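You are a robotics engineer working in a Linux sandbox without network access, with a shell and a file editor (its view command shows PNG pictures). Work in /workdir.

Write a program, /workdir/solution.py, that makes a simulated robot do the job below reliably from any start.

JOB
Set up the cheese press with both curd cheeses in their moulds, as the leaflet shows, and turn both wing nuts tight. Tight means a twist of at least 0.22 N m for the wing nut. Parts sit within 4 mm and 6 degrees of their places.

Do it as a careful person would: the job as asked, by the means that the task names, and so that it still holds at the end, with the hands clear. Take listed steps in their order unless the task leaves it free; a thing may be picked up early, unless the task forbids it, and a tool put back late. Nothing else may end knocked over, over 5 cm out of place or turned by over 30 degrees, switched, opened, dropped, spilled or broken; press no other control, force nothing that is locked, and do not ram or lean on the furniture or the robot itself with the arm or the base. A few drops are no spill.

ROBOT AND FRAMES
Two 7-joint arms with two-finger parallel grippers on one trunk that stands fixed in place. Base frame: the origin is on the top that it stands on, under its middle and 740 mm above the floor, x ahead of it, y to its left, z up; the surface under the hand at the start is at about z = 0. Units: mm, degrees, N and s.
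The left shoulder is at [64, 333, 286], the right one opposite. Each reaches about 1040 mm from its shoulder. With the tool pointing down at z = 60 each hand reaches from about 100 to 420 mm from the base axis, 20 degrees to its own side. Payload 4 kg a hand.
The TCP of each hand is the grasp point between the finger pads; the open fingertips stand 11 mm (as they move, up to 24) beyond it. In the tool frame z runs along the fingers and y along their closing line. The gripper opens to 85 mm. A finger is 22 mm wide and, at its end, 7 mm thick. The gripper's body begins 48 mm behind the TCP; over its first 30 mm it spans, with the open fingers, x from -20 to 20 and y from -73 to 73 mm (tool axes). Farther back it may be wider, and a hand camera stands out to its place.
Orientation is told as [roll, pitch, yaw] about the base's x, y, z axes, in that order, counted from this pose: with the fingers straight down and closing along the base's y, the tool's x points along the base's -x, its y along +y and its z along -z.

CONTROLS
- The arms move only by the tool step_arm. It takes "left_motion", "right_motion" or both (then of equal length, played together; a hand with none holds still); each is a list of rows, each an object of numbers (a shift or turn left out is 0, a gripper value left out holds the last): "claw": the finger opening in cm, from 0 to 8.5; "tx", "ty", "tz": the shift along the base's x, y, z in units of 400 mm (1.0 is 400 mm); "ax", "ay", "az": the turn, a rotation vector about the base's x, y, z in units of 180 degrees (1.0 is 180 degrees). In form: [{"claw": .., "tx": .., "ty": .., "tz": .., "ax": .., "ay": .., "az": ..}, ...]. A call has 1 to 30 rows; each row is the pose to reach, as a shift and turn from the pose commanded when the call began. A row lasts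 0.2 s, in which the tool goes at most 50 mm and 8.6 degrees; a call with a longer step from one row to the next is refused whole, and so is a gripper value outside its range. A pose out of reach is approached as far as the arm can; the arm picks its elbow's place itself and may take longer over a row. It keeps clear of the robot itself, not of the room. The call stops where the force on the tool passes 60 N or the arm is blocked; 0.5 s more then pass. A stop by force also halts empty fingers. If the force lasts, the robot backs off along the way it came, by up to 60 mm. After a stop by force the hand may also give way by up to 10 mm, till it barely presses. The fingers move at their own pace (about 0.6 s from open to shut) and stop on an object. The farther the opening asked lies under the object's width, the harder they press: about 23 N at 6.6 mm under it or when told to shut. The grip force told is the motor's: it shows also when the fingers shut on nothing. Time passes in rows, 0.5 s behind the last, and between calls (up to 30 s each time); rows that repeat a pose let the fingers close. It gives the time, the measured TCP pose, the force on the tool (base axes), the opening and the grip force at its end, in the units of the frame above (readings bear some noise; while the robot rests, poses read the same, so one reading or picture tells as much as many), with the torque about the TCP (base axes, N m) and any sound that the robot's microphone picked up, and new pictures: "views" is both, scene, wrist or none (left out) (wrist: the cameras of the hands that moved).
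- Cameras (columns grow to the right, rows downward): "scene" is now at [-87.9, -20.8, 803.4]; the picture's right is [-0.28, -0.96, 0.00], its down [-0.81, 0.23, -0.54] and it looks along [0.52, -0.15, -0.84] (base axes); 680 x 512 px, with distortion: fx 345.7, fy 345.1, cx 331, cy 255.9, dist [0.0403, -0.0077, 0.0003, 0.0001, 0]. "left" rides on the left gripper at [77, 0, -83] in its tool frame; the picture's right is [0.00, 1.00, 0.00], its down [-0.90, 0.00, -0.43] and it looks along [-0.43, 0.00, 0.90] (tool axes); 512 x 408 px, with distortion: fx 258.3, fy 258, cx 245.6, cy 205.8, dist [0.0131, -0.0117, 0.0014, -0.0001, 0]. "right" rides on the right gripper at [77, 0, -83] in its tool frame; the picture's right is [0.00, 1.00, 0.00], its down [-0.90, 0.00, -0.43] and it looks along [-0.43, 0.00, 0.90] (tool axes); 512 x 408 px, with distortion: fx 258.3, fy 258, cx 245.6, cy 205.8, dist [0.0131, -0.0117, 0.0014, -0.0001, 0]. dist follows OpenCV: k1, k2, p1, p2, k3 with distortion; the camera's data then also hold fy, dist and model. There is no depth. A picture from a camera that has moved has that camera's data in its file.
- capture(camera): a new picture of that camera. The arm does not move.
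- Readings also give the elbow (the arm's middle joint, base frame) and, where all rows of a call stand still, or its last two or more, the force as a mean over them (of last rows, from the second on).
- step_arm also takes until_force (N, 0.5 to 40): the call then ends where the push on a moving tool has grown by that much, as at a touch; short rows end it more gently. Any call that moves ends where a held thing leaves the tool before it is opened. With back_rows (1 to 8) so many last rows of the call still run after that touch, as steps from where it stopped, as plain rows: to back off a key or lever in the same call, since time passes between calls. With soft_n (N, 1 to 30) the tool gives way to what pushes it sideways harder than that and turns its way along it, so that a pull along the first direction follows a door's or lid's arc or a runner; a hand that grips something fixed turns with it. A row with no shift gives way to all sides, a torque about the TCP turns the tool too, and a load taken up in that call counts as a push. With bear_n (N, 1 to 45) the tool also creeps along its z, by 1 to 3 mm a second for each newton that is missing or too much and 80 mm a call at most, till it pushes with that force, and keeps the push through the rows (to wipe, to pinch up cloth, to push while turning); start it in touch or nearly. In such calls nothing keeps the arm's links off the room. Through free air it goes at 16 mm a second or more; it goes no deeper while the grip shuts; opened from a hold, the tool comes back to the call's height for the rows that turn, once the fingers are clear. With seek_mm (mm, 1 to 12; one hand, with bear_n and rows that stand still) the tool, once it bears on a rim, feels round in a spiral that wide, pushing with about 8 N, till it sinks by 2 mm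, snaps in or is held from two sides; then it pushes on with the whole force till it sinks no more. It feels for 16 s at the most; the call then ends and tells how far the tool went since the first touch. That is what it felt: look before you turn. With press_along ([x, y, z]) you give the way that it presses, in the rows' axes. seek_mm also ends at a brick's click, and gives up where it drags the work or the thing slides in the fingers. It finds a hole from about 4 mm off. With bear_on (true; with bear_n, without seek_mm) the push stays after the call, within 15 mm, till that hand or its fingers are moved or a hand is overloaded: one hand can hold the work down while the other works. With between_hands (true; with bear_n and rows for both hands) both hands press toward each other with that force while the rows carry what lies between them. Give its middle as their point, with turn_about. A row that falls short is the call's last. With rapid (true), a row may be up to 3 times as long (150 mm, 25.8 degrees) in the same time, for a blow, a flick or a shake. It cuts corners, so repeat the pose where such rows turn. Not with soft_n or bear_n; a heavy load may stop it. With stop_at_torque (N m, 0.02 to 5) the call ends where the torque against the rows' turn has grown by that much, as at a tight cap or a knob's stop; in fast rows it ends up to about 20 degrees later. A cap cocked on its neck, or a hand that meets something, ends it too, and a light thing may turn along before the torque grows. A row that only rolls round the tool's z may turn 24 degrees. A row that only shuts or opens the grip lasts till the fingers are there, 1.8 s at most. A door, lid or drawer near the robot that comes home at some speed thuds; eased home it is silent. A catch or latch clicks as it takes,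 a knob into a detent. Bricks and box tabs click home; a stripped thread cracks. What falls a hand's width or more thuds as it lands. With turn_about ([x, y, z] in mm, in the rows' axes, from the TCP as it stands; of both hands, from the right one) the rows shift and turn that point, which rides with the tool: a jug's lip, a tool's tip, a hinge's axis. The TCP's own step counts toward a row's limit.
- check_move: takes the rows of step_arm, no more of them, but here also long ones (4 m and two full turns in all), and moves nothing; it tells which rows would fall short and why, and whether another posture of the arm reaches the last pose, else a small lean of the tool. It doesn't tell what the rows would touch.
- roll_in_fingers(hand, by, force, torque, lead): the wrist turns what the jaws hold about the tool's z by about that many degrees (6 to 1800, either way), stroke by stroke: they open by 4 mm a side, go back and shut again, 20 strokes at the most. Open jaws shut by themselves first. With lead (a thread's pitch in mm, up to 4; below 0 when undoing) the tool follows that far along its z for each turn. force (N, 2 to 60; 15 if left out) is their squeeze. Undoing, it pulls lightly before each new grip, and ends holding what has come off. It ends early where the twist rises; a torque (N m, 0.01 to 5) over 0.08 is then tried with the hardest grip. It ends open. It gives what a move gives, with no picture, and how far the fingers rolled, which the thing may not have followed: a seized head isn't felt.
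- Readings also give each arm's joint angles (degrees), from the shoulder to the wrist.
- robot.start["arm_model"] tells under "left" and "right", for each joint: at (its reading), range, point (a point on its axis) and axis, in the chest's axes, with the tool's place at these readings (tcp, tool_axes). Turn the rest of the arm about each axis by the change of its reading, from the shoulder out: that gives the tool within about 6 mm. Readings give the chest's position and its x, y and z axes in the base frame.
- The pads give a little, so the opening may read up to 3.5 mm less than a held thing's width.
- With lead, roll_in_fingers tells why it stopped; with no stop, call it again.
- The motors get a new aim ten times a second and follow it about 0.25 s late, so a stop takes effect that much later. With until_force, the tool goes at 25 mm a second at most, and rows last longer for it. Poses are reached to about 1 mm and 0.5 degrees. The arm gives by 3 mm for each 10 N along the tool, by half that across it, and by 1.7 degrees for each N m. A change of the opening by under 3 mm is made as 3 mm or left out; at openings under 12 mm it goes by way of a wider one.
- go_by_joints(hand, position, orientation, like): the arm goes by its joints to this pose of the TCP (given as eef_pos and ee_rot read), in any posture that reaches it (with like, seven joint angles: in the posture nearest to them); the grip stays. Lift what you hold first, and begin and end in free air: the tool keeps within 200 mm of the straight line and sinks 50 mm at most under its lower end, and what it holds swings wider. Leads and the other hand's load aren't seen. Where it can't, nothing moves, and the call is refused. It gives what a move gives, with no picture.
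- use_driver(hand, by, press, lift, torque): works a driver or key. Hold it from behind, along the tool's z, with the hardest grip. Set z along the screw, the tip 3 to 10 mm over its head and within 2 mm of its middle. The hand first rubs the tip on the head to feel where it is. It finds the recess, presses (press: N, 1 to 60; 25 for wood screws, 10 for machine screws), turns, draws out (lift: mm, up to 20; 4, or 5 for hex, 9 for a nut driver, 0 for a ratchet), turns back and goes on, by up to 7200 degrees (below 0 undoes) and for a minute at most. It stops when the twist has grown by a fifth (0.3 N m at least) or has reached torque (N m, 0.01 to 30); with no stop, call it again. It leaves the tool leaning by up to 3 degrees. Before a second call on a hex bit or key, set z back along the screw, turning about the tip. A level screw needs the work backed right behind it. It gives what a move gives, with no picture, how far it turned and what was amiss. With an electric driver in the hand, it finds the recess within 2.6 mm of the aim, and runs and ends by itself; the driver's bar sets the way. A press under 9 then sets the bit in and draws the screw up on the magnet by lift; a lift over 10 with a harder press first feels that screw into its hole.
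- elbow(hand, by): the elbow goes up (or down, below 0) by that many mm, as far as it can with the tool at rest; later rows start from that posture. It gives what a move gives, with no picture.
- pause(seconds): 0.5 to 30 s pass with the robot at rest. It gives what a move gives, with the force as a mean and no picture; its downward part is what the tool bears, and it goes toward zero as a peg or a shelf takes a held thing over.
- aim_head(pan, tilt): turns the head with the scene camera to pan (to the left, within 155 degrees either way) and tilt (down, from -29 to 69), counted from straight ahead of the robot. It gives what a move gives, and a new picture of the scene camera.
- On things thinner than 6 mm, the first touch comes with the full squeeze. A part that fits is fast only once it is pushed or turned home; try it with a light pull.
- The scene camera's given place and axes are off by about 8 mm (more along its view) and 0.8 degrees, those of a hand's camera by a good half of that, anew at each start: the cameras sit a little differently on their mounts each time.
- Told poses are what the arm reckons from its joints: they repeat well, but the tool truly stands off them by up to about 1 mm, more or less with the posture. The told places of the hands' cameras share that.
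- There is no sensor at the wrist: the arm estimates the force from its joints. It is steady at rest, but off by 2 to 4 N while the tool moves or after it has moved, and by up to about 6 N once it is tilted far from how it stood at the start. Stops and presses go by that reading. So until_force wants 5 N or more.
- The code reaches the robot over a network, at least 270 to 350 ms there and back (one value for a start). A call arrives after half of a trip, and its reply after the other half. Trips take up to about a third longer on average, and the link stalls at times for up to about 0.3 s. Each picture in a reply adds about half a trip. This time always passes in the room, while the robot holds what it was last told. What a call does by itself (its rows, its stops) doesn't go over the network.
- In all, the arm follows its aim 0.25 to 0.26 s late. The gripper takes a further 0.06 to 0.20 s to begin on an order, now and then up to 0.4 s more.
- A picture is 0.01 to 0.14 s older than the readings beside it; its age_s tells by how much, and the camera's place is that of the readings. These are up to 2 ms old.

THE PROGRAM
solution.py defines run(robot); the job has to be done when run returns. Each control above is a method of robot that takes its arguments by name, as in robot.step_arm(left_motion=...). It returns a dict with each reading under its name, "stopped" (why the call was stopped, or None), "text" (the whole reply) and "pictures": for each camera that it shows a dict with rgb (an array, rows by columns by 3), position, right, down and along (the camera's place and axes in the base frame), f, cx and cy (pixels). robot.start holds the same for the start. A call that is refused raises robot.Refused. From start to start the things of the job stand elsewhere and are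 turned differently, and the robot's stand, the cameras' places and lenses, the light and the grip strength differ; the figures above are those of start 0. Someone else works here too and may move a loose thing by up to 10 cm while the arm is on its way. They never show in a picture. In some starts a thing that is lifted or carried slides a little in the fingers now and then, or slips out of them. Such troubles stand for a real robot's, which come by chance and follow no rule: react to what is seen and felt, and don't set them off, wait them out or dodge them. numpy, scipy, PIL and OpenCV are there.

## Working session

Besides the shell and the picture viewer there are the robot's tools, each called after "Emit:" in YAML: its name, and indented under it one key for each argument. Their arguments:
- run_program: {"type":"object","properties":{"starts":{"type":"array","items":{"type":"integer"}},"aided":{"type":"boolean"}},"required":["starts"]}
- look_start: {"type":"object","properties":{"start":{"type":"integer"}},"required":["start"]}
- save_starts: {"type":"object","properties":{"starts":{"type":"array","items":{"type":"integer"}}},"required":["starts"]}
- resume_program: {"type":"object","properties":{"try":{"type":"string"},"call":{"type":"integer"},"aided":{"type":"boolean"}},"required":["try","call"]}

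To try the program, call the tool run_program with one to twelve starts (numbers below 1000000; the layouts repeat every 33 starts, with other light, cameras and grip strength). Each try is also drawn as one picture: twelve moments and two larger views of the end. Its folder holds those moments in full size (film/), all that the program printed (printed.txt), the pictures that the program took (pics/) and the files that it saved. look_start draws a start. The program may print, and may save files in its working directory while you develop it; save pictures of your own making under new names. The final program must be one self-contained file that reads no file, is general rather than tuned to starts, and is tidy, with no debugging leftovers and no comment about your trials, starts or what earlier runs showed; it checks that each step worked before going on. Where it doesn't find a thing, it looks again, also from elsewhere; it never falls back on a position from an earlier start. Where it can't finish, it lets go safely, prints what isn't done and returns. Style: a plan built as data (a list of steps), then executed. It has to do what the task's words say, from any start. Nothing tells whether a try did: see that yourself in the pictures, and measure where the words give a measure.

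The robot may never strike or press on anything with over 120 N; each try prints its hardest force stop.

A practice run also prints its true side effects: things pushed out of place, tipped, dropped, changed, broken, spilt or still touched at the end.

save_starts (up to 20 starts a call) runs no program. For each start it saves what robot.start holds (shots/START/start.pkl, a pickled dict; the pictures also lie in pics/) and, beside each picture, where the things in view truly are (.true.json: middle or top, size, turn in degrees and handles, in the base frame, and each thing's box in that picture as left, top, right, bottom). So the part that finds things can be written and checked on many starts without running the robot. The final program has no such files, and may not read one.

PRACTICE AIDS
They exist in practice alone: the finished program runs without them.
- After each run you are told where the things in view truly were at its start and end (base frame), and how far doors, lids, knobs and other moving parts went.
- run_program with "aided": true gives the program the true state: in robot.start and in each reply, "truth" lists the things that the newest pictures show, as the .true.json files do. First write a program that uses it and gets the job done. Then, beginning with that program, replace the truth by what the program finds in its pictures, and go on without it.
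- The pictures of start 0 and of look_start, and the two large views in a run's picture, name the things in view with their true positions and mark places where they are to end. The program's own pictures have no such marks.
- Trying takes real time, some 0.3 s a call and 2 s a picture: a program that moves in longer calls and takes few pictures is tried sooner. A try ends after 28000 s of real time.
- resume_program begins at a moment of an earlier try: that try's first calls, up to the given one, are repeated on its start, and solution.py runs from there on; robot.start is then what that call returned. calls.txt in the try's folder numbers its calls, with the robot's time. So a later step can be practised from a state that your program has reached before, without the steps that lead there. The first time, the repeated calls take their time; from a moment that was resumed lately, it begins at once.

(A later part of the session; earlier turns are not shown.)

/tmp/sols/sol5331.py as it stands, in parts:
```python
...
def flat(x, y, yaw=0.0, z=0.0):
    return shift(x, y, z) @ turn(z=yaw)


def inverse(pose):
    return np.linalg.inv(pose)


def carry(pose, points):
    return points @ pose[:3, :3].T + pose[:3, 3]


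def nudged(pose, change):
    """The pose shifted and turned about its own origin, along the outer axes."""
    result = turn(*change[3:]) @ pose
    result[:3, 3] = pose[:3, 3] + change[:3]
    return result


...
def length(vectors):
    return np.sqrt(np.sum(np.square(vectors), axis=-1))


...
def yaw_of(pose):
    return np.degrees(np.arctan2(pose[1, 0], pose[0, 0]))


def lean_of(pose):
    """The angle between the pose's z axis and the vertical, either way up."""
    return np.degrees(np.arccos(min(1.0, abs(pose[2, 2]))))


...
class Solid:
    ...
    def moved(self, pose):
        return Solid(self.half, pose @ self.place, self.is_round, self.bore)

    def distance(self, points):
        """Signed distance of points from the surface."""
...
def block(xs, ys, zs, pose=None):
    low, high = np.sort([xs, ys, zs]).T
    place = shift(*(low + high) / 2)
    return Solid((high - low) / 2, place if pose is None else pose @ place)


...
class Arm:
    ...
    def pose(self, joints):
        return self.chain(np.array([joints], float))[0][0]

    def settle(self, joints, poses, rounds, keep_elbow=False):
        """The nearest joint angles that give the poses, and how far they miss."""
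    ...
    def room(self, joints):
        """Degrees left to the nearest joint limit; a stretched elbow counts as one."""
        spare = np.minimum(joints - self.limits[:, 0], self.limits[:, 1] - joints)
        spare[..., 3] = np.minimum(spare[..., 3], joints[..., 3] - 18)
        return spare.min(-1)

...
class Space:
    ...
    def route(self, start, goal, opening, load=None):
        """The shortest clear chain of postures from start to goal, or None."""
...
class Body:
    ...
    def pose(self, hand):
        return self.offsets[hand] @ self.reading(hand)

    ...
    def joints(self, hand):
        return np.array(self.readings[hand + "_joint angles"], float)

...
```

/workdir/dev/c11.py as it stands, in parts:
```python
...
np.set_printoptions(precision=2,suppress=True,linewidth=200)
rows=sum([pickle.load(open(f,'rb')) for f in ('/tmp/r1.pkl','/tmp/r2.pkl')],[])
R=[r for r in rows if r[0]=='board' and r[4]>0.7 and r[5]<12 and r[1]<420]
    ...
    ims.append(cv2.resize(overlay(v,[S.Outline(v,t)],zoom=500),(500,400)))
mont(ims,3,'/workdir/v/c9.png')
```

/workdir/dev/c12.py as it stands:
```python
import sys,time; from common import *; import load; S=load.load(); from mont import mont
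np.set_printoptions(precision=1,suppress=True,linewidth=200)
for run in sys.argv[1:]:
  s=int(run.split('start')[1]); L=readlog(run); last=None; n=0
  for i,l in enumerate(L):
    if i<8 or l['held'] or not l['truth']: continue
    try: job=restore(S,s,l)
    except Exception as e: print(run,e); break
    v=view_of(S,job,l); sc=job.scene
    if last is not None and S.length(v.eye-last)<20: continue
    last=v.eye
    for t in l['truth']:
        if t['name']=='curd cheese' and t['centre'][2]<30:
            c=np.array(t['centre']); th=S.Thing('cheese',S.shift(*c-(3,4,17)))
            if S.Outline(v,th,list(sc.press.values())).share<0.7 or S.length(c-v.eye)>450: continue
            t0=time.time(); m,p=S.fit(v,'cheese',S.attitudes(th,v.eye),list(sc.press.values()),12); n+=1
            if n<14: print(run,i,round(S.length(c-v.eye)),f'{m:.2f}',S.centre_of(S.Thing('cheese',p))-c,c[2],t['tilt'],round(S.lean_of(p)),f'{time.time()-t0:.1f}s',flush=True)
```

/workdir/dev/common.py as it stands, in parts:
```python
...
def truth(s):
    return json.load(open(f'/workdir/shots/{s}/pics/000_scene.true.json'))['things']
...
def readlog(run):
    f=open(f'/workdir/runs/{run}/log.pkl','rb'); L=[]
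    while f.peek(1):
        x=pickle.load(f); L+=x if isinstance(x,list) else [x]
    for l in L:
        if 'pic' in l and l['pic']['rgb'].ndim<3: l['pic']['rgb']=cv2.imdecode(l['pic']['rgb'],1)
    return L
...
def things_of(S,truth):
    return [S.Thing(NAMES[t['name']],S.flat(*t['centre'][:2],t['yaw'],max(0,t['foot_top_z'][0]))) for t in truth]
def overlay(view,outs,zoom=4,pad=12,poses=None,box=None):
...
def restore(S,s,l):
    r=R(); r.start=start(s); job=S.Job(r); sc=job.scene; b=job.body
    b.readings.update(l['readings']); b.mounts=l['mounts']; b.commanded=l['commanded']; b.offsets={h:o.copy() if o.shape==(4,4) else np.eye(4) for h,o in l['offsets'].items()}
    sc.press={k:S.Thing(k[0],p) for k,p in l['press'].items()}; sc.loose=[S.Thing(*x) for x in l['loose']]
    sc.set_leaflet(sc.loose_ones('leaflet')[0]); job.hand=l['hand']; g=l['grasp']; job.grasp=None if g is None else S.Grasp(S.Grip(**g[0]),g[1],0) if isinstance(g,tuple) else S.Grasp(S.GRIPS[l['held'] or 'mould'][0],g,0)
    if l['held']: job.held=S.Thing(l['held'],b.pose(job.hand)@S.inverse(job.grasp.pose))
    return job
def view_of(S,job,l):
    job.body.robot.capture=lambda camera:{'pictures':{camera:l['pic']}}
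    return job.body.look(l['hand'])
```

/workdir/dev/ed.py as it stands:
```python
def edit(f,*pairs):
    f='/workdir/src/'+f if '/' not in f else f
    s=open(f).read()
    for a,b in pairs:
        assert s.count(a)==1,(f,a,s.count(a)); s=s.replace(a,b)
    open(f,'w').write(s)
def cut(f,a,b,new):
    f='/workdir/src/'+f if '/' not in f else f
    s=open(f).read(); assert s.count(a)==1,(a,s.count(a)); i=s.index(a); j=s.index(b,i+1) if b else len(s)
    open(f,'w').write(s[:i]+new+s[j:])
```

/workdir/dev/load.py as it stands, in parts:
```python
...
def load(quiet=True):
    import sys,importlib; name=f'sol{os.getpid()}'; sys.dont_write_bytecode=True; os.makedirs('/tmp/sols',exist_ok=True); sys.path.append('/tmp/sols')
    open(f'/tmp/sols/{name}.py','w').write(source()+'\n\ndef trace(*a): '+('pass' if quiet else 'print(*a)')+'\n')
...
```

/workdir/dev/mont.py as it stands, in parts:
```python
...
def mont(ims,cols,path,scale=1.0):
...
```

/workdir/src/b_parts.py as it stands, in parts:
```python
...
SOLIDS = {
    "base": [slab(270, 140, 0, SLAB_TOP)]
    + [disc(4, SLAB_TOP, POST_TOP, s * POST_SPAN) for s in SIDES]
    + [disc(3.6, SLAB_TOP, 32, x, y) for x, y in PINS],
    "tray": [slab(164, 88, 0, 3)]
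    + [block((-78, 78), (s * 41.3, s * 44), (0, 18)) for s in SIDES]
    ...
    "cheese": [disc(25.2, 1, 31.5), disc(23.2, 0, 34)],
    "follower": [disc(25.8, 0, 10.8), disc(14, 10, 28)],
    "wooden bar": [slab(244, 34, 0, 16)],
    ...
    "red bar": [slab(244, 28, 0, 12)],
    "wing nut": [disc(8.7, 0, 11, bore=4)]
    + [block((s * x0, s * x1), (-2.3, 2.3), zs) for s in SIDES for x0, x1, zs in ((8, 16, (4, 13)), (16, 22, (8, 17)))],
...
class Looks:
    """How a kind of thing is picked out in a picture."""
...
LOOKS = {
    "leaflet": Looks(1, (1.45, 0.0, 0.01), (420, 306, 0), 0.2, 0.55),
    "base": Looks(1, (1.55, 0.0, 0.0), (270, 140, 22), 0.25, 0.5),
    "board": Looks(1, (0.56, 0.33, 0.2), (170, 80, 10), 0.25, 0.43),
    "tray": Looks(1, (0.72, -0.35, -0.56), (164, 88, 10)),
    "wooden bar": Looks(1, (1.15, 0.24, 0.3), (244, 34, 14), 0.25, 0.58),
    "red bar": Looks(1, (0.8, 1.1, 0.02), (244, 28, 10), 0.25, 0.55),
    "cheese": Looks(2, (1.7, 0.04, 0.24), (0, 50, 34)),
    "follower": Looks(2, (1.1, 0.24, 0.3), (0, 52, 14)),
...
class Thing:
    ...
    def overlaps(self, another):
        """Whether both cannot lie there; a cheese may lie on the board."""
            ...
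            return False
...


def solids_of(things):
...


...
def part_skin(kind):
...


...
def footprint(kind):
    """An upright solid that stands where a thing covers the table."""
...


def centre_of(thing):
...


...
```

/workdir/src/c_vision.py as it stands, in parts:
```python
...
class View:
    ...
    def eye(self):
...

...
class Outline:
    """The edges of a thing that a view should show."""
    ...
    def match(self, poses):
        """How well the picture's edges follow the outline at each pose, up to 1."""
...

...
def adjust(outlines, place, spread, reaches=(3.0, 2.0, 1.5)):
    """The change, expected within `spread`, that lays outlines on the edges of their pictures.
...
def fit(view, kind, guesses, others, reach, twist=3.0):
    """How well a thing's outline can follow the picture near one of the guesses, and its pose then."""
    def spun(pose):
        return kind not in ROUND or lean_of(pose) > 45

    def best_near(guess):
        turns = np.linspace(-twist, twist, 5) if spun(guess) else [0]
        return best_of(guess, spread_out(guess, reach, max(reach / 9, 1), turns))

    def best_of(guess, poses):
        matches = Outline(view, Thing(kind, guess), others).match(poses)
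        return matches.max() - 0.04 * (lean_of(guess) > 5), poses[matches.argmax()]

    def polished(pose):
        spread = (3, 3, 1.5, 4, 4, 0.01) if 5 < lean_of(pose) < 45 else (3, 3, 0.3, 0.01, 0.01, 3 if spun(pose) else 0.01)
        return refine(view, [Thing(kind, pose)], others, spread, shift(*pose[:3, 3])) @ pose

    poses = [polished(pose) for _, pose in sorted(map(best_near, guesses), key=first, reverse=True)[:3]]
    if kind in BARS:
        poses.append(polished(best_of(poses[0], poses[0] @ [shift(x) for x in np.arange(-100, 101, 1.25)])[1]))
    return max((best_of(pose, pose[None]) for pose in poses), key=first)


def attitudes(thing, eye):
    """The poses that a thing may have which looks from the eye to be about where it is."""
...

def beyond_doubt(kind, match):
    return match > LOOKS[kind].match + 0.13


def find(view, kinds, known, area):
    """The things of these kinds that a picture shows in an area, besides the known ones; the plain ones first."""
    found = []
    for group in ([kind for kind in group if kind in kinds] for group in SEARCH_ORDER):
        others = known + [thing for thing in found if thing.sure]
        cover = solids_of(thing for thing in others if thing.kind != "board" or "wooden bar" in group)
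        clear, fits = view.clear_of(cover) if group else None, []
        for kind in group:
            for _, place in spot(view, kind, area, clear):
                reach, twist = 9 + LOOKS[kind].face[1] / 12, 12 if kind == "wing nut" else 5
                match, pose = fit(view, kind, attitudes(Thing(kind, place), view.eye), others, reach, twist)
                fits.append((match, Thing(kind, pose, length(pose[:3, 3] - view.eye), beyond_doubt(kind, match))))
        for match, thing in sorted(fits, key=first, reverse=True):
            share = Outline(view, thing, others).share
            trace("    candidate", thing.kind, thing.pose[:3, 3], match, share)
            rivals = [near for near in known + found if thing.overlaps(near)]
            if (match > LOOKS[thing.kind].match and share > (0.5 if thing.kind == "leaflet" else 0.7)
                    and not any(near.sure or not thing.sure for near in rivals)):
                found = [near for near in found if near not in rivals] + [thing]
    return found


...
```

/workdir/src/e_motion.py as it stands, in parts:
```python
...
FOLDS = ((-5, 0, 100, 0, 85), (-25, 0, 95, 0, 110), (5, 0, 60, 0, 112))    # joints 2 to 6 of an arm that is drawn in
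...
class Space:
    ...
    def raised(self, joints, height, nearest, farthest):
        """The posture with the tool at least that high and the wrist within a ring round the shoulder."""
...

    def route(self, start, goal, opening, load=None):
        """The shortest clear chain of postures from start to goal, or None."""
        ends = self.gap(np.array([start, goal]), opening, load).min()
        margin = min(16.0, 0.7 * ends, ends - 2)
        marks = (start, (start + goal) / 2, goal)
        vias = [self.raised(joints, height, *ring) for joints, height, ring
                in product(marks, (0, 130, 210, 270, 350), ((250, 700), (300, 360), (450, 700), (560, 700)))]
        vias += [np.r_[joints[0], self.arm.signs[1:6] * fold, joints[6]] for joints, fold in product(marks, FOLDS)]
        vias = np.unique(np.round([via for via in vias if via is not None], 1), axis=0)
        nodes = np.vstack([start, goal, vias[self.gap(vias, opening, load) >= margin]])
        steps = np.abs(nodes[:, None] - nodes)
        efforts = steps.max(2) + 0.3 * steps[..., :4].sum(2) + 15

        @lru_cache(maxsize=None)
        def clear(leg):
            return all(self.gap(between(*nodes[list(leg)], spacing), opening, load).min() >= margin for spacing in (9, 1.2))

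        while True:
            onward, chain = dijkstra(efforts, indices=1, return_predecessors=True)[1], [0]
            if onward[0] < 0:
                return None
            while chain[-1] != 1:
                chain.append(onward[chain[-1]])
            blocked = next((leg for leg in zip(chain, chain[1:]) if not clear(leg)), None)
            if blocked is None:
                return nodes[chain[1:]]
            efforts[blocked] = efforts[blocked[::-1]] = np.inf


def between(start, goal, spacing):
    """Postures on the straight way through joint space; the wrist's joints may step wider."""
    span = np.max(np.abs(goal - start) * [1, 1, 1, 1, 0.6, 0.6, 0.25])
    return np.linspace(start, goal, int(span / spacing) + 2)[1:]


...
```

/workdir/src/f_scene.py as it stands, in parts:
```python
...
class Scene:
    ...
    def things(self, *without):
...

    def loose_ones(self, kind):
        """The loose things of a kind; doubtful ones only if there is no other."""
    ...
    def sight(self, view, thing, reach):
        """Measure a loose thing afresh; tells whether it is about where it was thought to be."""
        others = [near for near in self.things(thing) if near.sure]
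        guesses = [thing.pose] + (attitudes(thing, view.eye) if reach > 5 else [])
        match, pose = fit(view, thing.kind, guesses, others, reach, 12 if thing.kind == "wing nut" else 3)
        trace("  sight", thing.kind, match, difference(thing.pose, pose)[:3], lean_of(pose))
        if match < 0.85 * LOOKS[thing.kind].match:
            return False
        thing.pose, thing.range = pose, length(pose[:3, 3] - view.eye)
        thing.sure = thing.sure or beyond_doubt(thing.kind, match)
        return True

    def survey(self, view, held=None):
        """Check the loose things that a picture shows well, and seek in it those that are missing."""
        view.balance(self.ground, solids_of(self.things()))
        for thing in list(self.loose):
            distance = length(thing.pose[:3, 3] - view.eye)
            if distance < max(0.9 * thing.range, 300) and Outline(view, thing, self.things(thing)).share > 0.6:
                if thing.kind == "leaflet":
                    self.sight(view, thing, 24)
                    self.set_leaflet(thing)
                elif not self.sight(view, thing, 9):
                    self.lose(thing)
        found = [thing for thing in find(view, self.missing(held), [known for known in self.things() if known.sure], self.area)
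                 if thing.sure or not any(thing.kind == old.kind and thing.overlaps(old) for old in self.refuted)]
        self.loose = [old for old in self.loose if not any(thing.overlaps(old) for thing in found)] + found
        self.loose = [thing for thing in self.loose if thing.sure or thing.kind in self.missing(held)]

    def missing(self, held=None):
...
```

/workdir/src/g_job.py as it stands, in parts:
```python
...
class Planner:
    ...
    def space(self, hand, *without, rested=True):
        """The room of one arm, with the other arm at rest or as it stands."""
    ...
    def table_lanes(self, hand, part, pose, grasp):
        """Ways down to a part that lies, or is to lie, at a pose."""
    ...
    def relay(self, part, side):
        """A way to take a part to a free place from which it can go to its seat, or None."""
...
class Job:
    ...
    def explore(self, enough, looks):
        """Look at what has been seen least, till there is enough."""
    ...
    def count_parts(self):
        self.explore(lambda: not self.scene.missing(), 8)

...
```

```bash
cd /workdir/dev; python3 - <<'E'
from ed import *
s=open('/workdir/src/b_parts.py').read()+'''

def unsupported(thing, others):
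    """Whether a cheese is posed otherwise than it would lie there: on the table, on the board, or on its edge."""
    if thing.kind != "cheese":
        return False
    gap = min((footprint("board").moved(near.pose).distance(centre_of(thing)) for near in others if near.kind == "board"),
              default=np.inf)
    if lean_of(thing.pose) > 5:
        return not -3 < gap < 28
    return gap > 4 if thing.pose[2, 3] > 5 else gap < 20


def trusted(things):
    """Those that count when another thing is measured."""
    return [thing for thing in things if thing.sure or thing.kind == "board"]
'''; open('/workdir/src/b_parts.py','w').write(s)
edit('c_vision.py',('''        return matches.max() - 0.04 * (lean_of(guess) > 5), poses[matches.argmax()]
''','''        pose = poses[matches.argmax()]
        return matches.max() - 0.17 * unsupported(Thing(kind, pose), others), pose
'''),
('others = known + [thing for thing in found if thing.sure]','others = trusted(known + found)'),
('''cover = solids_of(thing for thing in others if thing.kind != "board" or "wooden bar" in group)''','''cover = solids_of(thing for thing in others if thing.sure and (thing.kind != "board" or "wooden bar" in group))'''),
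('''            rivals = [near for near in known + found if thing.overlaps(near)]
''','''            rivals = [near for near in known + found if (near.sure or near in found) and thing.overlaps(near)]
'''))
edit('f_scene.py',('others = [near for near in self.things(thing) if near.sure]','others = trusted(self.things(thing))'),
('find(view, self.missing(held), [known for known in self.things() if known.sure], self.area)','find(view, self.missing(held), self.things(), self.area)'))
edit('c12.py' if 0 else '/workdir/dev/c12.py',("list(sc.press.values()),12)","list(sc.press.values())+[b for b in things_of(S,truth(s)) if b.kind=='board' and os.environ.get('B')],12)"),('import sys,time','import os,sys,time'),("if n<14:","if n<30 and abs(S.centre_of(S.Thing('cheese',p))-c).max()>2.5 or m<0.5:"))
E
for B in "" 1; do export B; echo B=$B; (python3 c12.py 014_start23 014_start0 013_start1 > /tmp/a.txt &  python3 c12.py 014_start25 014_start11 014_start2 014_start5 > /tmp/b.txt; wait); cat /tmp/a.txt /tmp/b.txt; done
```

```text
B=
014_start23 12 353 0.70 [  0.8   0.7 -10. ] 27.0 0 0 0.3s
014_start23 14 401 0.63 [ -4.1   4.7 -10. ] 27.0 0 0 0.3s
014_start23 37 337 0.54 [-13.2   0.7 -10. ] 27.0 0 0 0.3s
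014_start23 39 142 0.40 [0.3 1.  0. ] 27.0 0 0 0.3s
014_start23 41 161 0.45 [-0.2  1.8  0. ] 17.0 0 0 0.3s
014_start23 47 355 0.72 [ -0.    0.4 -10. ] 27.0 0 0 0.3s
014_start23 48 194 0.42 [ 0.8 -0.2  0. ] 27.0 0 0 0.3s
014_start23 49 143 0.41 [ 0.5  0.3 -0. ] 27.0 0 0 0.3s
014_start23 50 360 0.68 [ -0.7  -3.3 -10. ] 27.0 0 0 0.3s
014_start23 51 193 0.43 [ -0.9  -5.3 -10. ] 27.0 0 0 0.3s
014_start23 52 144 0.43 [0.4 0.5 0. ] 27.0 0 0 0.3s
014_start23 53 360 0.67 [ -2.3  -2.6 -10. ] 27.0 0 0 0.3s
014_start23 54 194 0.44 [-0.2  1.   0. ] 27.0 0 0 0.3s
014_start23 55 143 0.39 [0.3 0.5 0.1] 27.0 0 0 0.3s
014_start23 56 360 0.65 [  0.1  -3.5 -10. ] 27.0 0 0 0.3s
014_start23 57 193 0.43 [ 1.4 -0.3  0. ] 27.0 0 0 0.3s
014_start23 58 144 0.47 [0.6 0.5 0.1] 27.0 0 0 0.3s
014_start23 59 360 0.73 [ -0.1  -0.4 -10. ] 27.0 0 0 0.3s
014_start23 60 194 0.43 [0.3 0.3 0.1] 27.0 0 0 0.3s
014_start23 61 144 0.39 [0.4 0.5 0.1] 27.0 0 0 0.3s
014_start23 62 355 0.72 [ -0.3   0.3 -10. ] 27.0 0 0 0.3s
014_start23 64 144 0.39 [-0.   0.9 -0. ] 27.0 0 0 0.3s
014_start23 65 355 0.74 [ -0.3   0.2 -10. ] 27.0 0 0 0.3s
014_start23 67 144 0.38 [ 0.2  0.6 -0. ] 27.0 0 0 0.3s
014_start23 69 194 0.45 [ 0.9 -0.5  0. ] 27.0 0 0 0.3s
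014_start23 70 143 0.38 [0.6 0.5 0.1] 27.0 0 0 0.3s
014_start23 72 194 0.46 [0.3 0.8 0.1] 27.0 0 0 0.3s
014_start23 73 143 0.44 [0.6 0.3 0.1] 27.0 0 0 0.3s
014_start23 75 193 0.50 [0.6 0.3 0.1] 27.0 0 0 0.3s
014_start23 76 144 0.41 [ 0.9  0.3 -0. ] 27.0 0 0 0.3s
014_start0 11 360 0.61 [ 1.7  0.1 -6. ] 23.0 16 0 0.3s
014_start0 35 201 0.58 [ 0.8 -5.2 -6. ] 23.0 16 0 0.3s
013_start1 8 419 0.66 [  2.8   6.6 -10. ] 27.0 0 0 0.3s
013_start1 35 155 0.47 [ 1.  -0.5  0. ] 27.0 0 0 0.2s
014_start25 38 160 0.46 [-0.2 -1.2  0. ] 17.0 0 0 0.3s
014_start25 45 151 0.41 [0.5 0.2 0.2] 27.0 0 0 0.3s
014_start25 46 366 0.69 [ -3.6   0.8 -10. ] 27.0 0 0 0.3s
014_start25 47 202 0.43 [1.4 0.7 0. ] 27.0 0 0 0.3s
014_start25 48 149 0.40 [1.1 0.3 0.1] 27.0 0 0 0.3s
014_start25 49 366 0.68 [ -3.    2.8 -10. ] 27.0 0 0 0.3s
014_start25 50 202 0.42 [ 0.7  2.9 -2.7] 27.0 0 16 0.3s
014_start25 51 366 0.69 [ -3.4   1.6 -10. ] 27.0 0 0 0.3s
014_start25 52 202 0.42 [1.2 0.1 0. ] 27.0 0 0 0.3s
014_start25 53 149 0.39 [1.1 0.2 0.1] 27.0 0 0 0.3s
014_start25 54 366 0.68 [ -3.6   0.1 -10. ] 27.0 0 0 0.3s
014_start25 55 202 0.42 [ 0.9 -0.2  0. ] 27.0 0 0 0.3s
014_start25 56 150 0.38 [1.  0.2 0.1] 27.0 0 0 0.3s
014_start25 57 366 0.67 [ -3.   -0.6 -10. ] 27.0 0 0 0.3s
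014_start25 58 203 0.42 [ 0.9 -0.2  0. ] 27.0 0 0 0.3s
014_start25 59 150 0.39 [1.1 0.4 0.1] 27.0 0 0 0.3s
014_start25 60 366 0.69 [ -3.8   1.3 -10. ] 27.0 0 0 0.3s
014_start25 61 201 0.40 [ 0.7  2.7 -3. ] 27.0 0 15 0.3s
014_start25 62 150 0.39 [1.  0.4 0.1] 27.0 0 0 0.3s
014_start25 63 365 0.71 [ -0.5   0.1 -10. ] 27.0 0 0 0.3s
014_start25 64 201 0.41 [ 1.  -0.1  0. ] 27.0 0 0 0.3s
014_start25 65 150 0.39 [1.  0.5 0.1] 27.0 0 0 0.3s
014_start25 66 366 0.67 [ -3.4   0.2 -10. ] 27.0 0 0 0.3s
014_start25 67 202 0.40 [1.2 0.9 0. ] 27.0 0 0 0.3s
014_start25 69 202 0.42 [ 1.1 -0.1  0. ] 27.0 0 0 0.3s
014_start25 70 150 0.37 [1.1 0.7 0.1] 27.0 0 0 0.3s
014_start11 8 429 0.70 [  8.9   1.1 -10. ] 27.0 0 0 0.3s
014_start11 12 448 0.73 [ -7.    3.4 -10. ] 27.0 0 0 0.3s
014_start5 8 343 0.83 [-3.2  4.5  0. ] 17.0 0 0 0.3s
B=1
014_start23 41 161 0.45 [-0.2  1.8  0. ] 17.0 0 0 0.3s
014_start25 38 160 0.46 [-0.2 -1.2  0. ] 17.0 0 0 0.3s
014_start25 46 366 0.80 [-4.6  1.9 -3.8] 27.0 0 15 0.3s
014_start25 50 202 0.58 [ 0.7  2.9 -2.8] 27.0 0 15 0.3s
014_start25 51 366 0.80 [-3.4  3.6 -3.9] 27.0 0 17 0.3s
014_start25 54 366 0.80 [-4.7  2.  -3.7] 27.0 0 15 0.3s
014_start25 61 201 0.57 [ 0.8  2.8 -3.1] 27.0 0 15 0.3s
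014_start25 63 365 0.81 [-3.6  3.7 -3.8] 27.0 0 17 0.3s
014_start5 8 343 0.83 [-3.2  4.5  0. ] 17.0 0 0 0.3s
```

```bash
cd /workdir/dev; python3 - <<'E'
from ed import *
edit('c_vision.py',('''    return max((best_of(pose, pose[None]) for pose in poses), key=first)
''','''    pose = max((best_of(pose, pose[None]) for pose in poses), key=first)[1]
    return Outline(view, Thing(kind, pose), others).match(pose), pose
'''))
edit('f_scene.py',('''        guesses = [thing.pose] + (attitudes(thing, view.eye) if reach > 5 else [])
''','''        guesses = [thing.pose, *attitudes(thing, view.eye)]
'''))
edit('b_parts.py',('"cheese": Looks(2, (1.7, 0.04, 0.24), (0, 50, 34)),','"cheese": Looks(2, (1.7, 0.04, 0.24), (0, 50, 34), 0.25, 0.38),'))
E
cat > c13.py <<'E'
import sys,time; from common import *; import load; S=load.load(); from mont import mont
np.set_printoptions(precision=2,suppress=True,linewidth=200)
rows=sum([pickle.load(open(f,'rb')) for f in ('/tmp/r1.pkl','/tmp/r2.pkl')],[])
ims=[]
for kind in ('board','follower','wooden bar','red bar','tray','mould','spring','wing nut'):
    R=sorted([r for r in rows if r[0]==kind and r[4]>0.7 and r[5]>=12],key=lambda r:-r[3])[:12]
    for r in R:
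        im=cv2.resize(r[8],(130,130)).copy(); cv2.putText(im,f'{r[3]:.2f} {r[1]:.0f} d{r[5]:.0f}',(1,12),0,.4,(0,255,0)); cv2.putText(im,f'{r[6][-7:]} {r[7]}',(1,125),0,.4,(0,255,0)); ims.append(im)
mont(ims,12,'/workdir/v/c9.png')
E
python3 c13.py
```

```text
(no output)
```

View /workdir/v/c9.png

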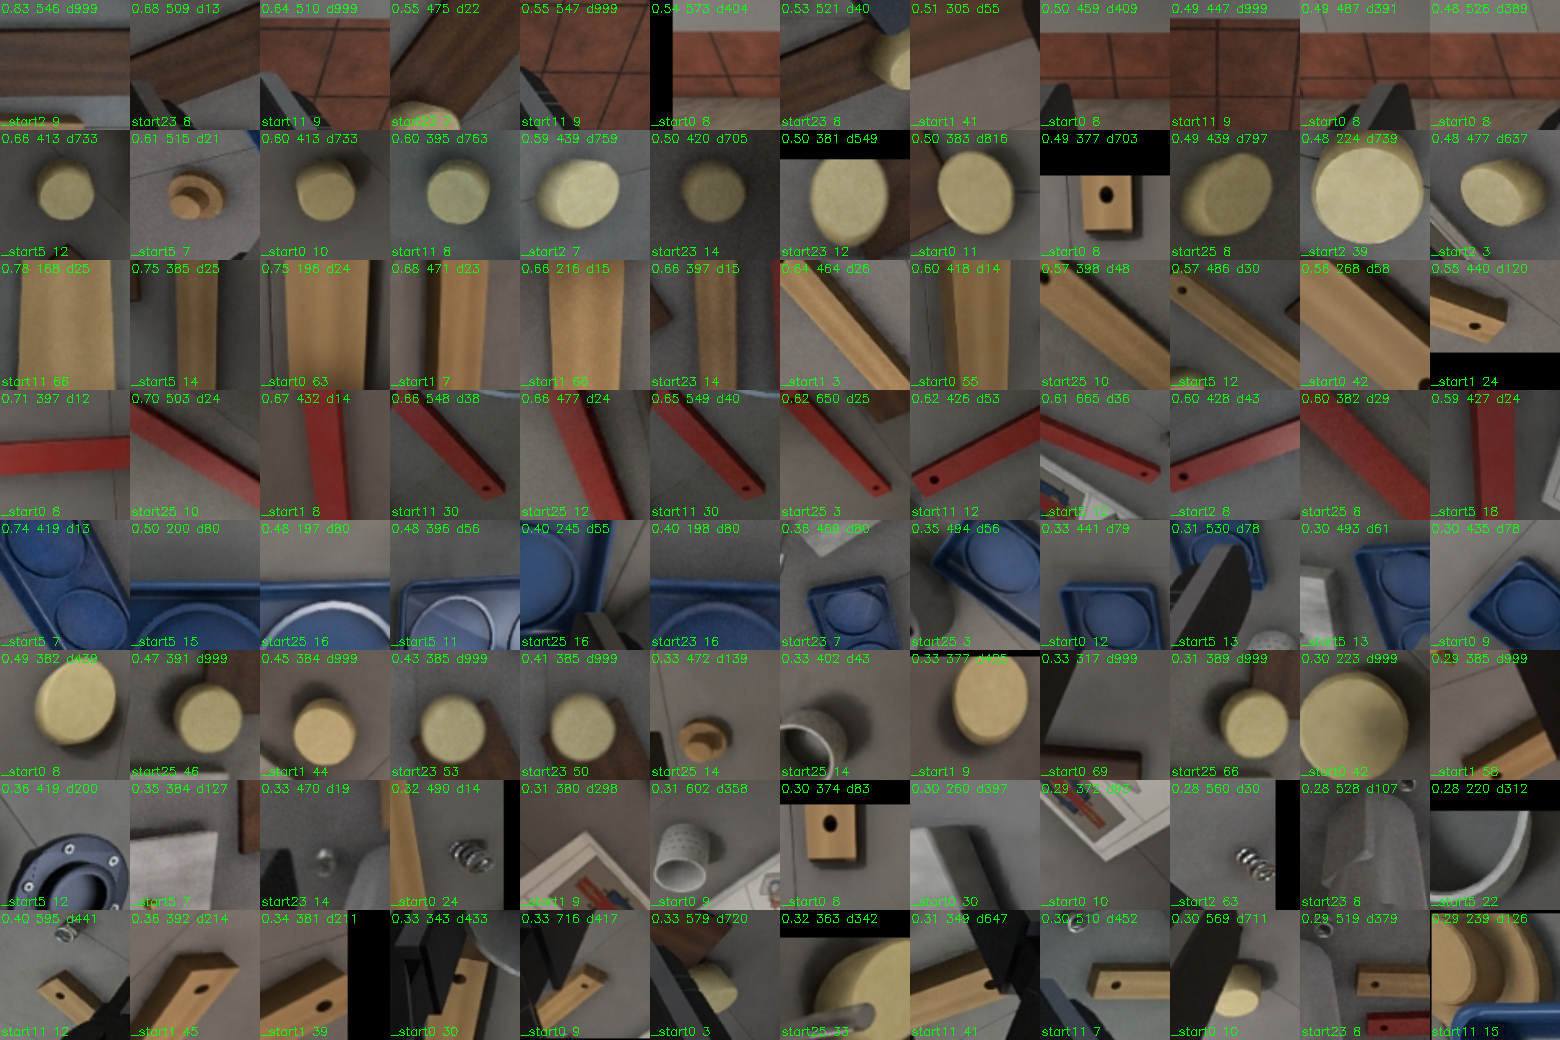

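```bash
cd /workdir/dev; python3 - <<'E'
from ed import *
edit('c_vision.py',('''def beyond_doubt(kind, match):
    return match > LOOKS[kind].match + 0.13
''','''def judged(view, kind, pose, match):
    """A thing as a picture shows it; from afar, a strip of floor can pass for the board."""
    distance = length(pose[:3, 3] - view.eye)
    return Thing(kind, pose, distance, match > LOOKS[kind].match + 0.13 and (kind != "board" or distance < 300))
'''),('fits.append((match, Thing(kind, pose, length(pose[:3, 3] - view.eye), beyond_doubt(kind, match))))','fits.append((match, judged(view, kind, pose, match)))'))
edit('f_scene.py',('''        thing.pose, thing.range = pose, length(pose[:3, 3] - view.eye)
        thing.sure = thing.sure or beyond_doubt(thing.kind, match)
''','''        seen = judged(view, thing.kind, pose, match)
        thing.pose, thing.range, thing.sure = pose, seen.range, thing.sure or seen.sure
'''))
edit('g_job.py',('self.explore(lambda: not self.scene.missing(), 8)','self.explore(lambda: set(self.scene.missing()) <= {"board"}, 8)'))
E
cat > r5.py <<'E'
import sys,time; from common import *; import load; S=load.load()
np.set_printoptions(precision=1,suppress=True,linewidth=200)
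L=readlog('014_start11'); l=[l for l in L if l['held']=='wooden bar'][0]; job=restore(S,11,l); b=job.body; P=job.planner; h=job.hand
print(b.pose(h),b.joints(h),job.held.pose)
plan=P.relay(S.Thing('wooden bar',S.flat(-74.6,74.26,S.yaw_of(job.held.pose))),0)
print(plan.stop[:3,3],S.yaw_of(plan.stop),plan.hand)
lane=P.table_lanes(h,job.held,plan.stop,job.grasp)[0]; print(lane.joints)
load_=S.carry(S.inverse(job.grasp.pose),S.part_skin('wooden bar')); sp=P.space(h,rested=False)
print(sp.gap(np.array([b.joints(h),lane.joints]),34,load_))
t0=time.time(); print(sp.route(b.joints(h),lane.joints,34,load_),time.time()-t0)
print([(t.kind,t.pose[:2,3]) for t in job.scene.things()])
E
python3 r5.py
```

```text
[[ -0.6  -0.5  -0.6  32.5]
 [ -0.4   0.9  -0.4 138.2]
 [  0.7  -0.   -0.7 106.8]
 [  0.    0.    0.    1. ]] [ 72.3  56.9  -4.7  70.6 -26.1  87.4 144.2] [[  0.9  -0.5  -0.  -26.3]
 [  0.5   0.9   0.  103. ]
 [  0.   -0.    1.   79.5]
 [  0.    0.    0.    1. ]]
[302.3 317.6   0. ] 45.00000000000001 right
[ 89.8  39.8   0.  114.6 -73.6 -31.3  36. ]
[ 7.8 35. ]
None 2.198089599609375
[('base', array([293.4, 100.1])), ('tray', array([293.1,  99.8])), ('mould', array([320.6, 128.6])), ('mould', array([265.8,  70.7])), ('cheese', array([319.5, 127.8])), ('cheese', array([265.7,  71.5])), ('follower', array([320. , 128.5])), ('follower', array([265.2,  70.3])), ('leaflet', array([585.6, -35.6])), ('wing nut', array([473.2, 179.8])), ('spring', array([102.1,  90.7])), ('wing nut', array([590.7, 389.3])), ('red bar', array([ 190.4, -275.7])), ('spring', array([ -72.9, -218.1])), ('board', array([106.9, -61. ]))]
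```

View /workdir/runs/014_start11/film.png

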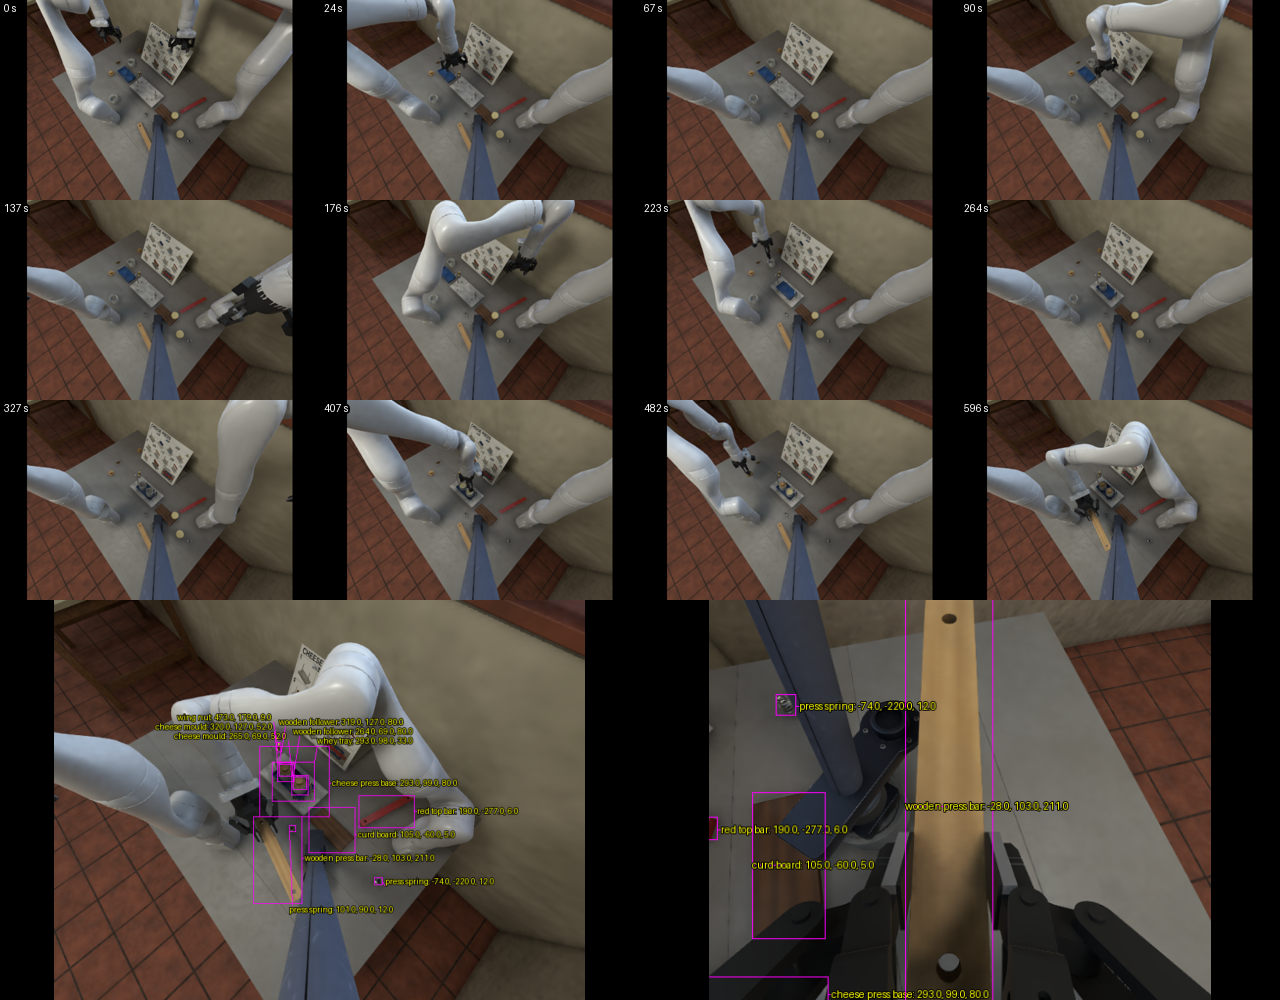

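```bash
cd /workdir/dev; python3 - <<'E'
from ed import *
cut('e_motion.py','    def route(self, start, goal','def between(start','''    def vias(self, start, goal):
        """Sets of postures to go by: raised and folded ones first, then more and more scattered ones."""
        marks = (start, (start + goal) / 2, goal)
        vias = [self.raised(joints, height, *ring) for joints, height, ring
                in product(marks, (0, 130, 210, 270, 350), ((250, 700), (300, 360), (450, 700), (560, 700)))]
        vias += [np.r_[joints[0], self.arm.signs[1:6] * fold, joints[6]] for joints, fold in product(marks, FOLDS)]
        yield np.unique(np.round([via for via in vias if via is not None], 1), axis=0)
        for count in (90, 240):
            joints = np.repeat(marks, count // 3, 0)
            changes = np.random.default_rng(count).uniform((-200, -200, 0, 0, 0, -40), (200, 200, 220, 0, 0, 40), (count, 6))
            poses = np.array([nudged(pose, change) for pose, change in zip(self.arm.chain(joints)[0], changes)])
            joints, miss = self.arm.settle(joints, poses, 10, keep_elbow=True)
            yield joints[(miss < 1) & (self.arm.room(joints) > 1)]

    def route(self, start, goal, opening, load=None):
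        """The shortest clear chain of postures from start to goal, or None."""
        nodes, blocked = np.array([start, goal]), []
        ends = self.gap(nodes, opening, load).min()
        margin = min(16.0, 0.7 * ends, ends - 2)

        @lru_cache(maxsize=None)
        def clear(leg):
            return all(self.gap(between(*nodes[list(leg)], spacing), opening, load).min() >= margin for spacing in (9, 1.2))

        for vias in self.vias(start, goal):
            nodes = np.vstack([nodes, vias[self.gap(vias, opening, load) >= margin]])
            steps = np.abs(nodes[:, None] - nodes)
            efforts = steps.max(2) + 0.3 * steps[..., :4].sum(2) + 15
            while True:
                efforts[tuple(np.reshape(blocked, (-1, 2)).T.astype(int))] = np.inf
                onward, chain = dijkstra(efforts, indices=1, return_predecessors=True)[1], [0]
                if onward[0] < 0:
                    break
                while chain[-1] != 1:
                    chain.append(onward[chain[-1]])
                leg = next((leg for leg in zip(chain, chain[1:]) if not clear(leg)), None)
                if leg is None:
                    return nodes[chain[1:]]
                blocked += [leg, leg[::-1]]
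        return None


''')
E
python3 r5.py | tail -8
```

```text
[ 89.8  39.8   0.  114.6 -73.6 -31.3  36. ]
[ 7.8 35. ]
[[ 48.8  36.4  -4.7  73.7 -33.   97.7 128.4]
 [ 42.8  35.3  -4.7  77.  -25.  103.5 141.9]
 [ 34.6   9.3   0.  126.8 -80.8  22.9 104.7]
 [ 89.8  22.8   0.  118.5 -95.9 -30.1  61.7]
 [ 89.8  39.8   0.  114.6 -73.6 -31.3  36. ]] 4.4924445152282715
[('base', array([293.4, 100.1])), ('tray', array([293.1,  99.8])), ('mould', array([320.6, 128.6])), ('mould', array([265.8,  70.7])), ('cheese', array([319.5, 127.8])), ('cheese', array([265.7,  71.5])), ('follower', array([320. , 128.5])), ('follower', array([265.2,  70.3])), ('leaflet', array([585.6, -35.6])), ('wing nut', array([473.2, 179.8])), ('spring', array([102.1,  90.7])), ('wing nut', array([590.7, 389.3])), ('red bar', array([ 190.4, -275.7])), ('spring', array([ -72.9, -218.1])), ('board', array([106.9, -61. ]))]
```

```bash
cd /workdir/dev; cat > c14.py <<'E'
import sys,time; from common import *; import load; S=load.load(); from mont import mont
np.set_printoptions(precision=1,suppress=True,linewidth=200)
ims=[]
for run in sys.argv[1:]:
  s=int(run.split('start')[1]); L=readlog(run); T=[t for t in truth(s) if 'leaflet' in t['name']][0]
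  tp=S.flat(*T['centre'][:2],T['yaw']); print(run,T['centre'],T['size'],T['yaw'])
  for i in (0,8,12,len(L)-1):
    p=[x for x in L[i]['loose'] if x[0]=='leaflet'][0]; q=S.inverse(tp)@p[1]; print('  ',i,q[:3,3],round(S.yaw_of(q),1),round(p[2]))
  best=None
  for i,l in enumerate(L[:40]):
    job=restore(S,s,l); job.body.mounts=L[-1]['mounts']; v=view_of(S,job,l); t=job.scene.loose_ones('leaflet')[0]
    o=S.Outline(v,t)
    if best is None or o.share>best[0]: best=(o.share,v,o,i)
  print(best[0],best[3]); ims.append(overlay(best[1],[best[2]],zoom=1,box=(0,0,512,408)))
mont(ims,3,'/workdir/v/c9.png')
E
python3 c14.py 014_start0 014_start2 014_start5 014_start11 014_start23 014_start25
```

```text
014_start0 [746.0, -255.0, 133.0] [420.0, 193.0, 265.0] -89.0
   0 [-8.9  2.5  0. ] -1.8 1181
   8 [-8.9  2.5  0. ] -1.8 1181
   12 [-8.9  2.5  0. ] -1.8 1181
   106 [-8.9  2.5  0. ] -1.8 1181
0.27631578947368424 13
014_start2 [632.0, -142.0, 133.0] [420.0, 193.0, 265.0] -133.0
   0 [-12.  -10.4   0. ] 1.7 1084
   8 [-12.  -10.4   0. ] 1.7 1084
   12 [-12.  -10.4   0. ] 1.7 1084
   104 [-12.  -10.4   0. ] 1.7 1084
0.17105263157894737 8
014_start5 [614.0, -148.0, 133.0] [420.0, 193.0, 265.0] -135.0
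   0 [  6.9 -39.5   0. ] 0.2 1051
   8 [  6.9 -39.5   0. ] 0.2 1051
   12 [  6.9 -39.5   0. ] 0.2 1051
   115 [  6.9 -39.5   0. ] 0.2 1051
0.17105263157894737 14
014_start11 [579.0, -34.0, 133.0] [420.0, 193.0, 265.0] -135.0
   0 [-3.5  5.8  0. ] 0.1 1047
   8 [-3.5  5.8  0. ] 0.1 1047
   12 [-3.5  5.8  0. ] 0.1 1047
   67 [-3.5  5.8  0. ] 0.1 1047
0.23684210526315788 5
014_start23 [573.0, -177.0, 133.0] [420.0, 193.0, 265.0] -133.0
   0 [ -1.8 -15.2  -0. ] 1.5 1044
   8 [ -1.8 -15.2  -0. ] 1.5 1044
   12 [ -1.8 -15.2  -0. ] 1.5 1044
   76 [ -1.8 -15.2  -0. ] 1.5 1044
0.271523178807947 5
014_start25 [638.0, -214.0, 133.0] [420.0, 193.0, 265.0] -97.0
   0 [ 16.3 -19.2   0. ] -1.0 1089
   8 [ 16.3 -19.2   0. ] -1.0 1089
   12 [ 16.3 -19.2   0. ] -1.0 1089
   70 [ 16.3 -19.2   0. ] -1.0 1089
0.2980132450331126 1
```

View /workdir/v/c9.png

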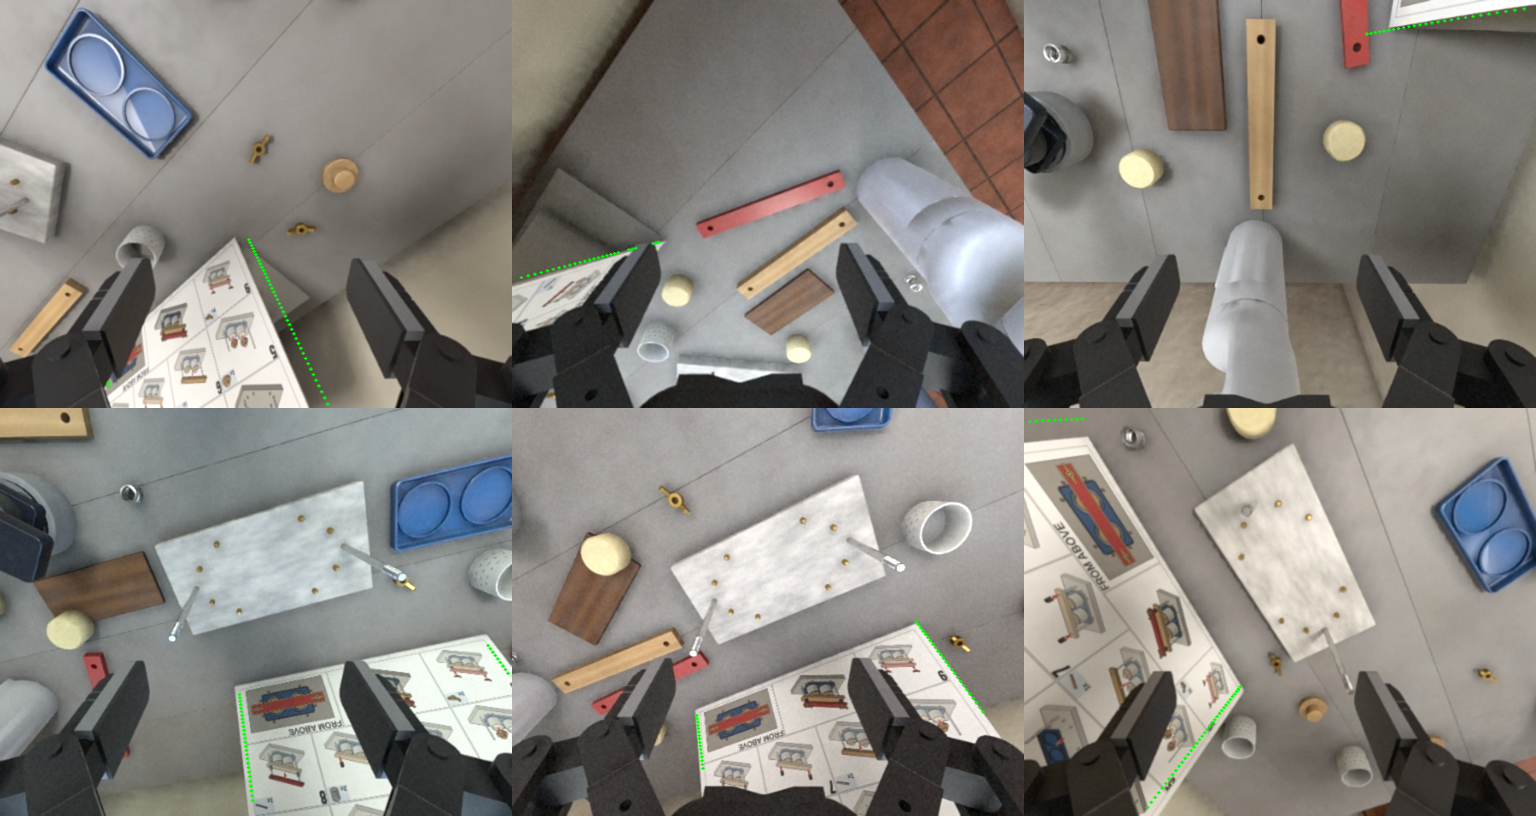

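```bash
cd /workdir/dev; cat > c15.py <<'E'
import sys,time; from common import *; import load; S=load.load(); from mont import mont
np.set_printoptions(precision=1,suppress=True,linewidth=200)
S.SOLIDS['leaflet']=[S.block((-210,210),(0,312),(-8,0),S.LEAFLET_FACE)]
ims=[]
for run in sys.argv[1:]:
  s=int(run.split('start')[1]); L=readlog(run); T=[t for t in truth(s) if 'leaflet' in t['name']][0]
  tp=S.flat(*T['centre'][:2],T['yaw']); outs=[]
  for i,l in enumerate(L[:60]):
    if l['held']: continue
    job=restore(S,s,l); job.body.mounts=L[-1]['mounts']; v=view_of(S,job,l)
    o=S.Outline(v,S.Thing('leaflet',tp),list(job.scene.press.values()))
    if o.share>0.25: outs.append(o)
  outs.sort(key=lambda o:-o.share); outs=outs[:8]
  F=tp@S.LEAFLET_FACE
  def place(c): return [(o.view.pose,F@S.nudged(np.eye(4),c)@S.inverse(F)@tp) for o in outs]
  c=S.adjust(outs,place,(5,10,10,3,.3,1),reaches=(10,8,5,3,2)); p=place(c)[0][1]
  print(run,len(outs),c,[round(float(o.match(p)),2) for o in outs],(S.inverse(tp)@p@S.LEAFLET_FACE)[:3,3])
  ims+=[overlay(o.view,[o],zoom=1,box=(0,0,512,408),poses=[p]) for o in outs[:1]]
mont(ims,3,'/workdir/v/c9.png')
E
python3 c15.py 014_start0 014_start2 014_start5 014_start11 014_start23 014_start25
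```

```text
Traceback (most recent call last):
  File "/workdir/dev/c15.py", line 10, in <module>
    job=restore(S,s,l); job.body.mounts=L[-1]['mounts']; v=view_of(S,job,l)
  File "/workdir/dev/common.py", line 32, in restore
    sc.set_leaflet(sc.loose_ones('leaflet')[0]); job.hand=l['hand']; g=l['grasp']; job.grasp=None if g is None else S.Grasp(S.Grip(**g[0]),g[1],0) if isinstance(g,tuple) else S.Grasp(S.GRIPS[l['held'] or 'mould'][0],g,0)
    ~~~~~~~~~~~~~~^^^^^^^^^^^^^^^^^^^^^^^^^^^^^
  File "/tmp/sols/sol5580.py", line 1197, in set_leaflet
    self.ground = ground[leaflet.solids[1].distance(ground) > 10]
                         ~~~~~~~~~~~~~~^^^
IndexError: list index out of range
```

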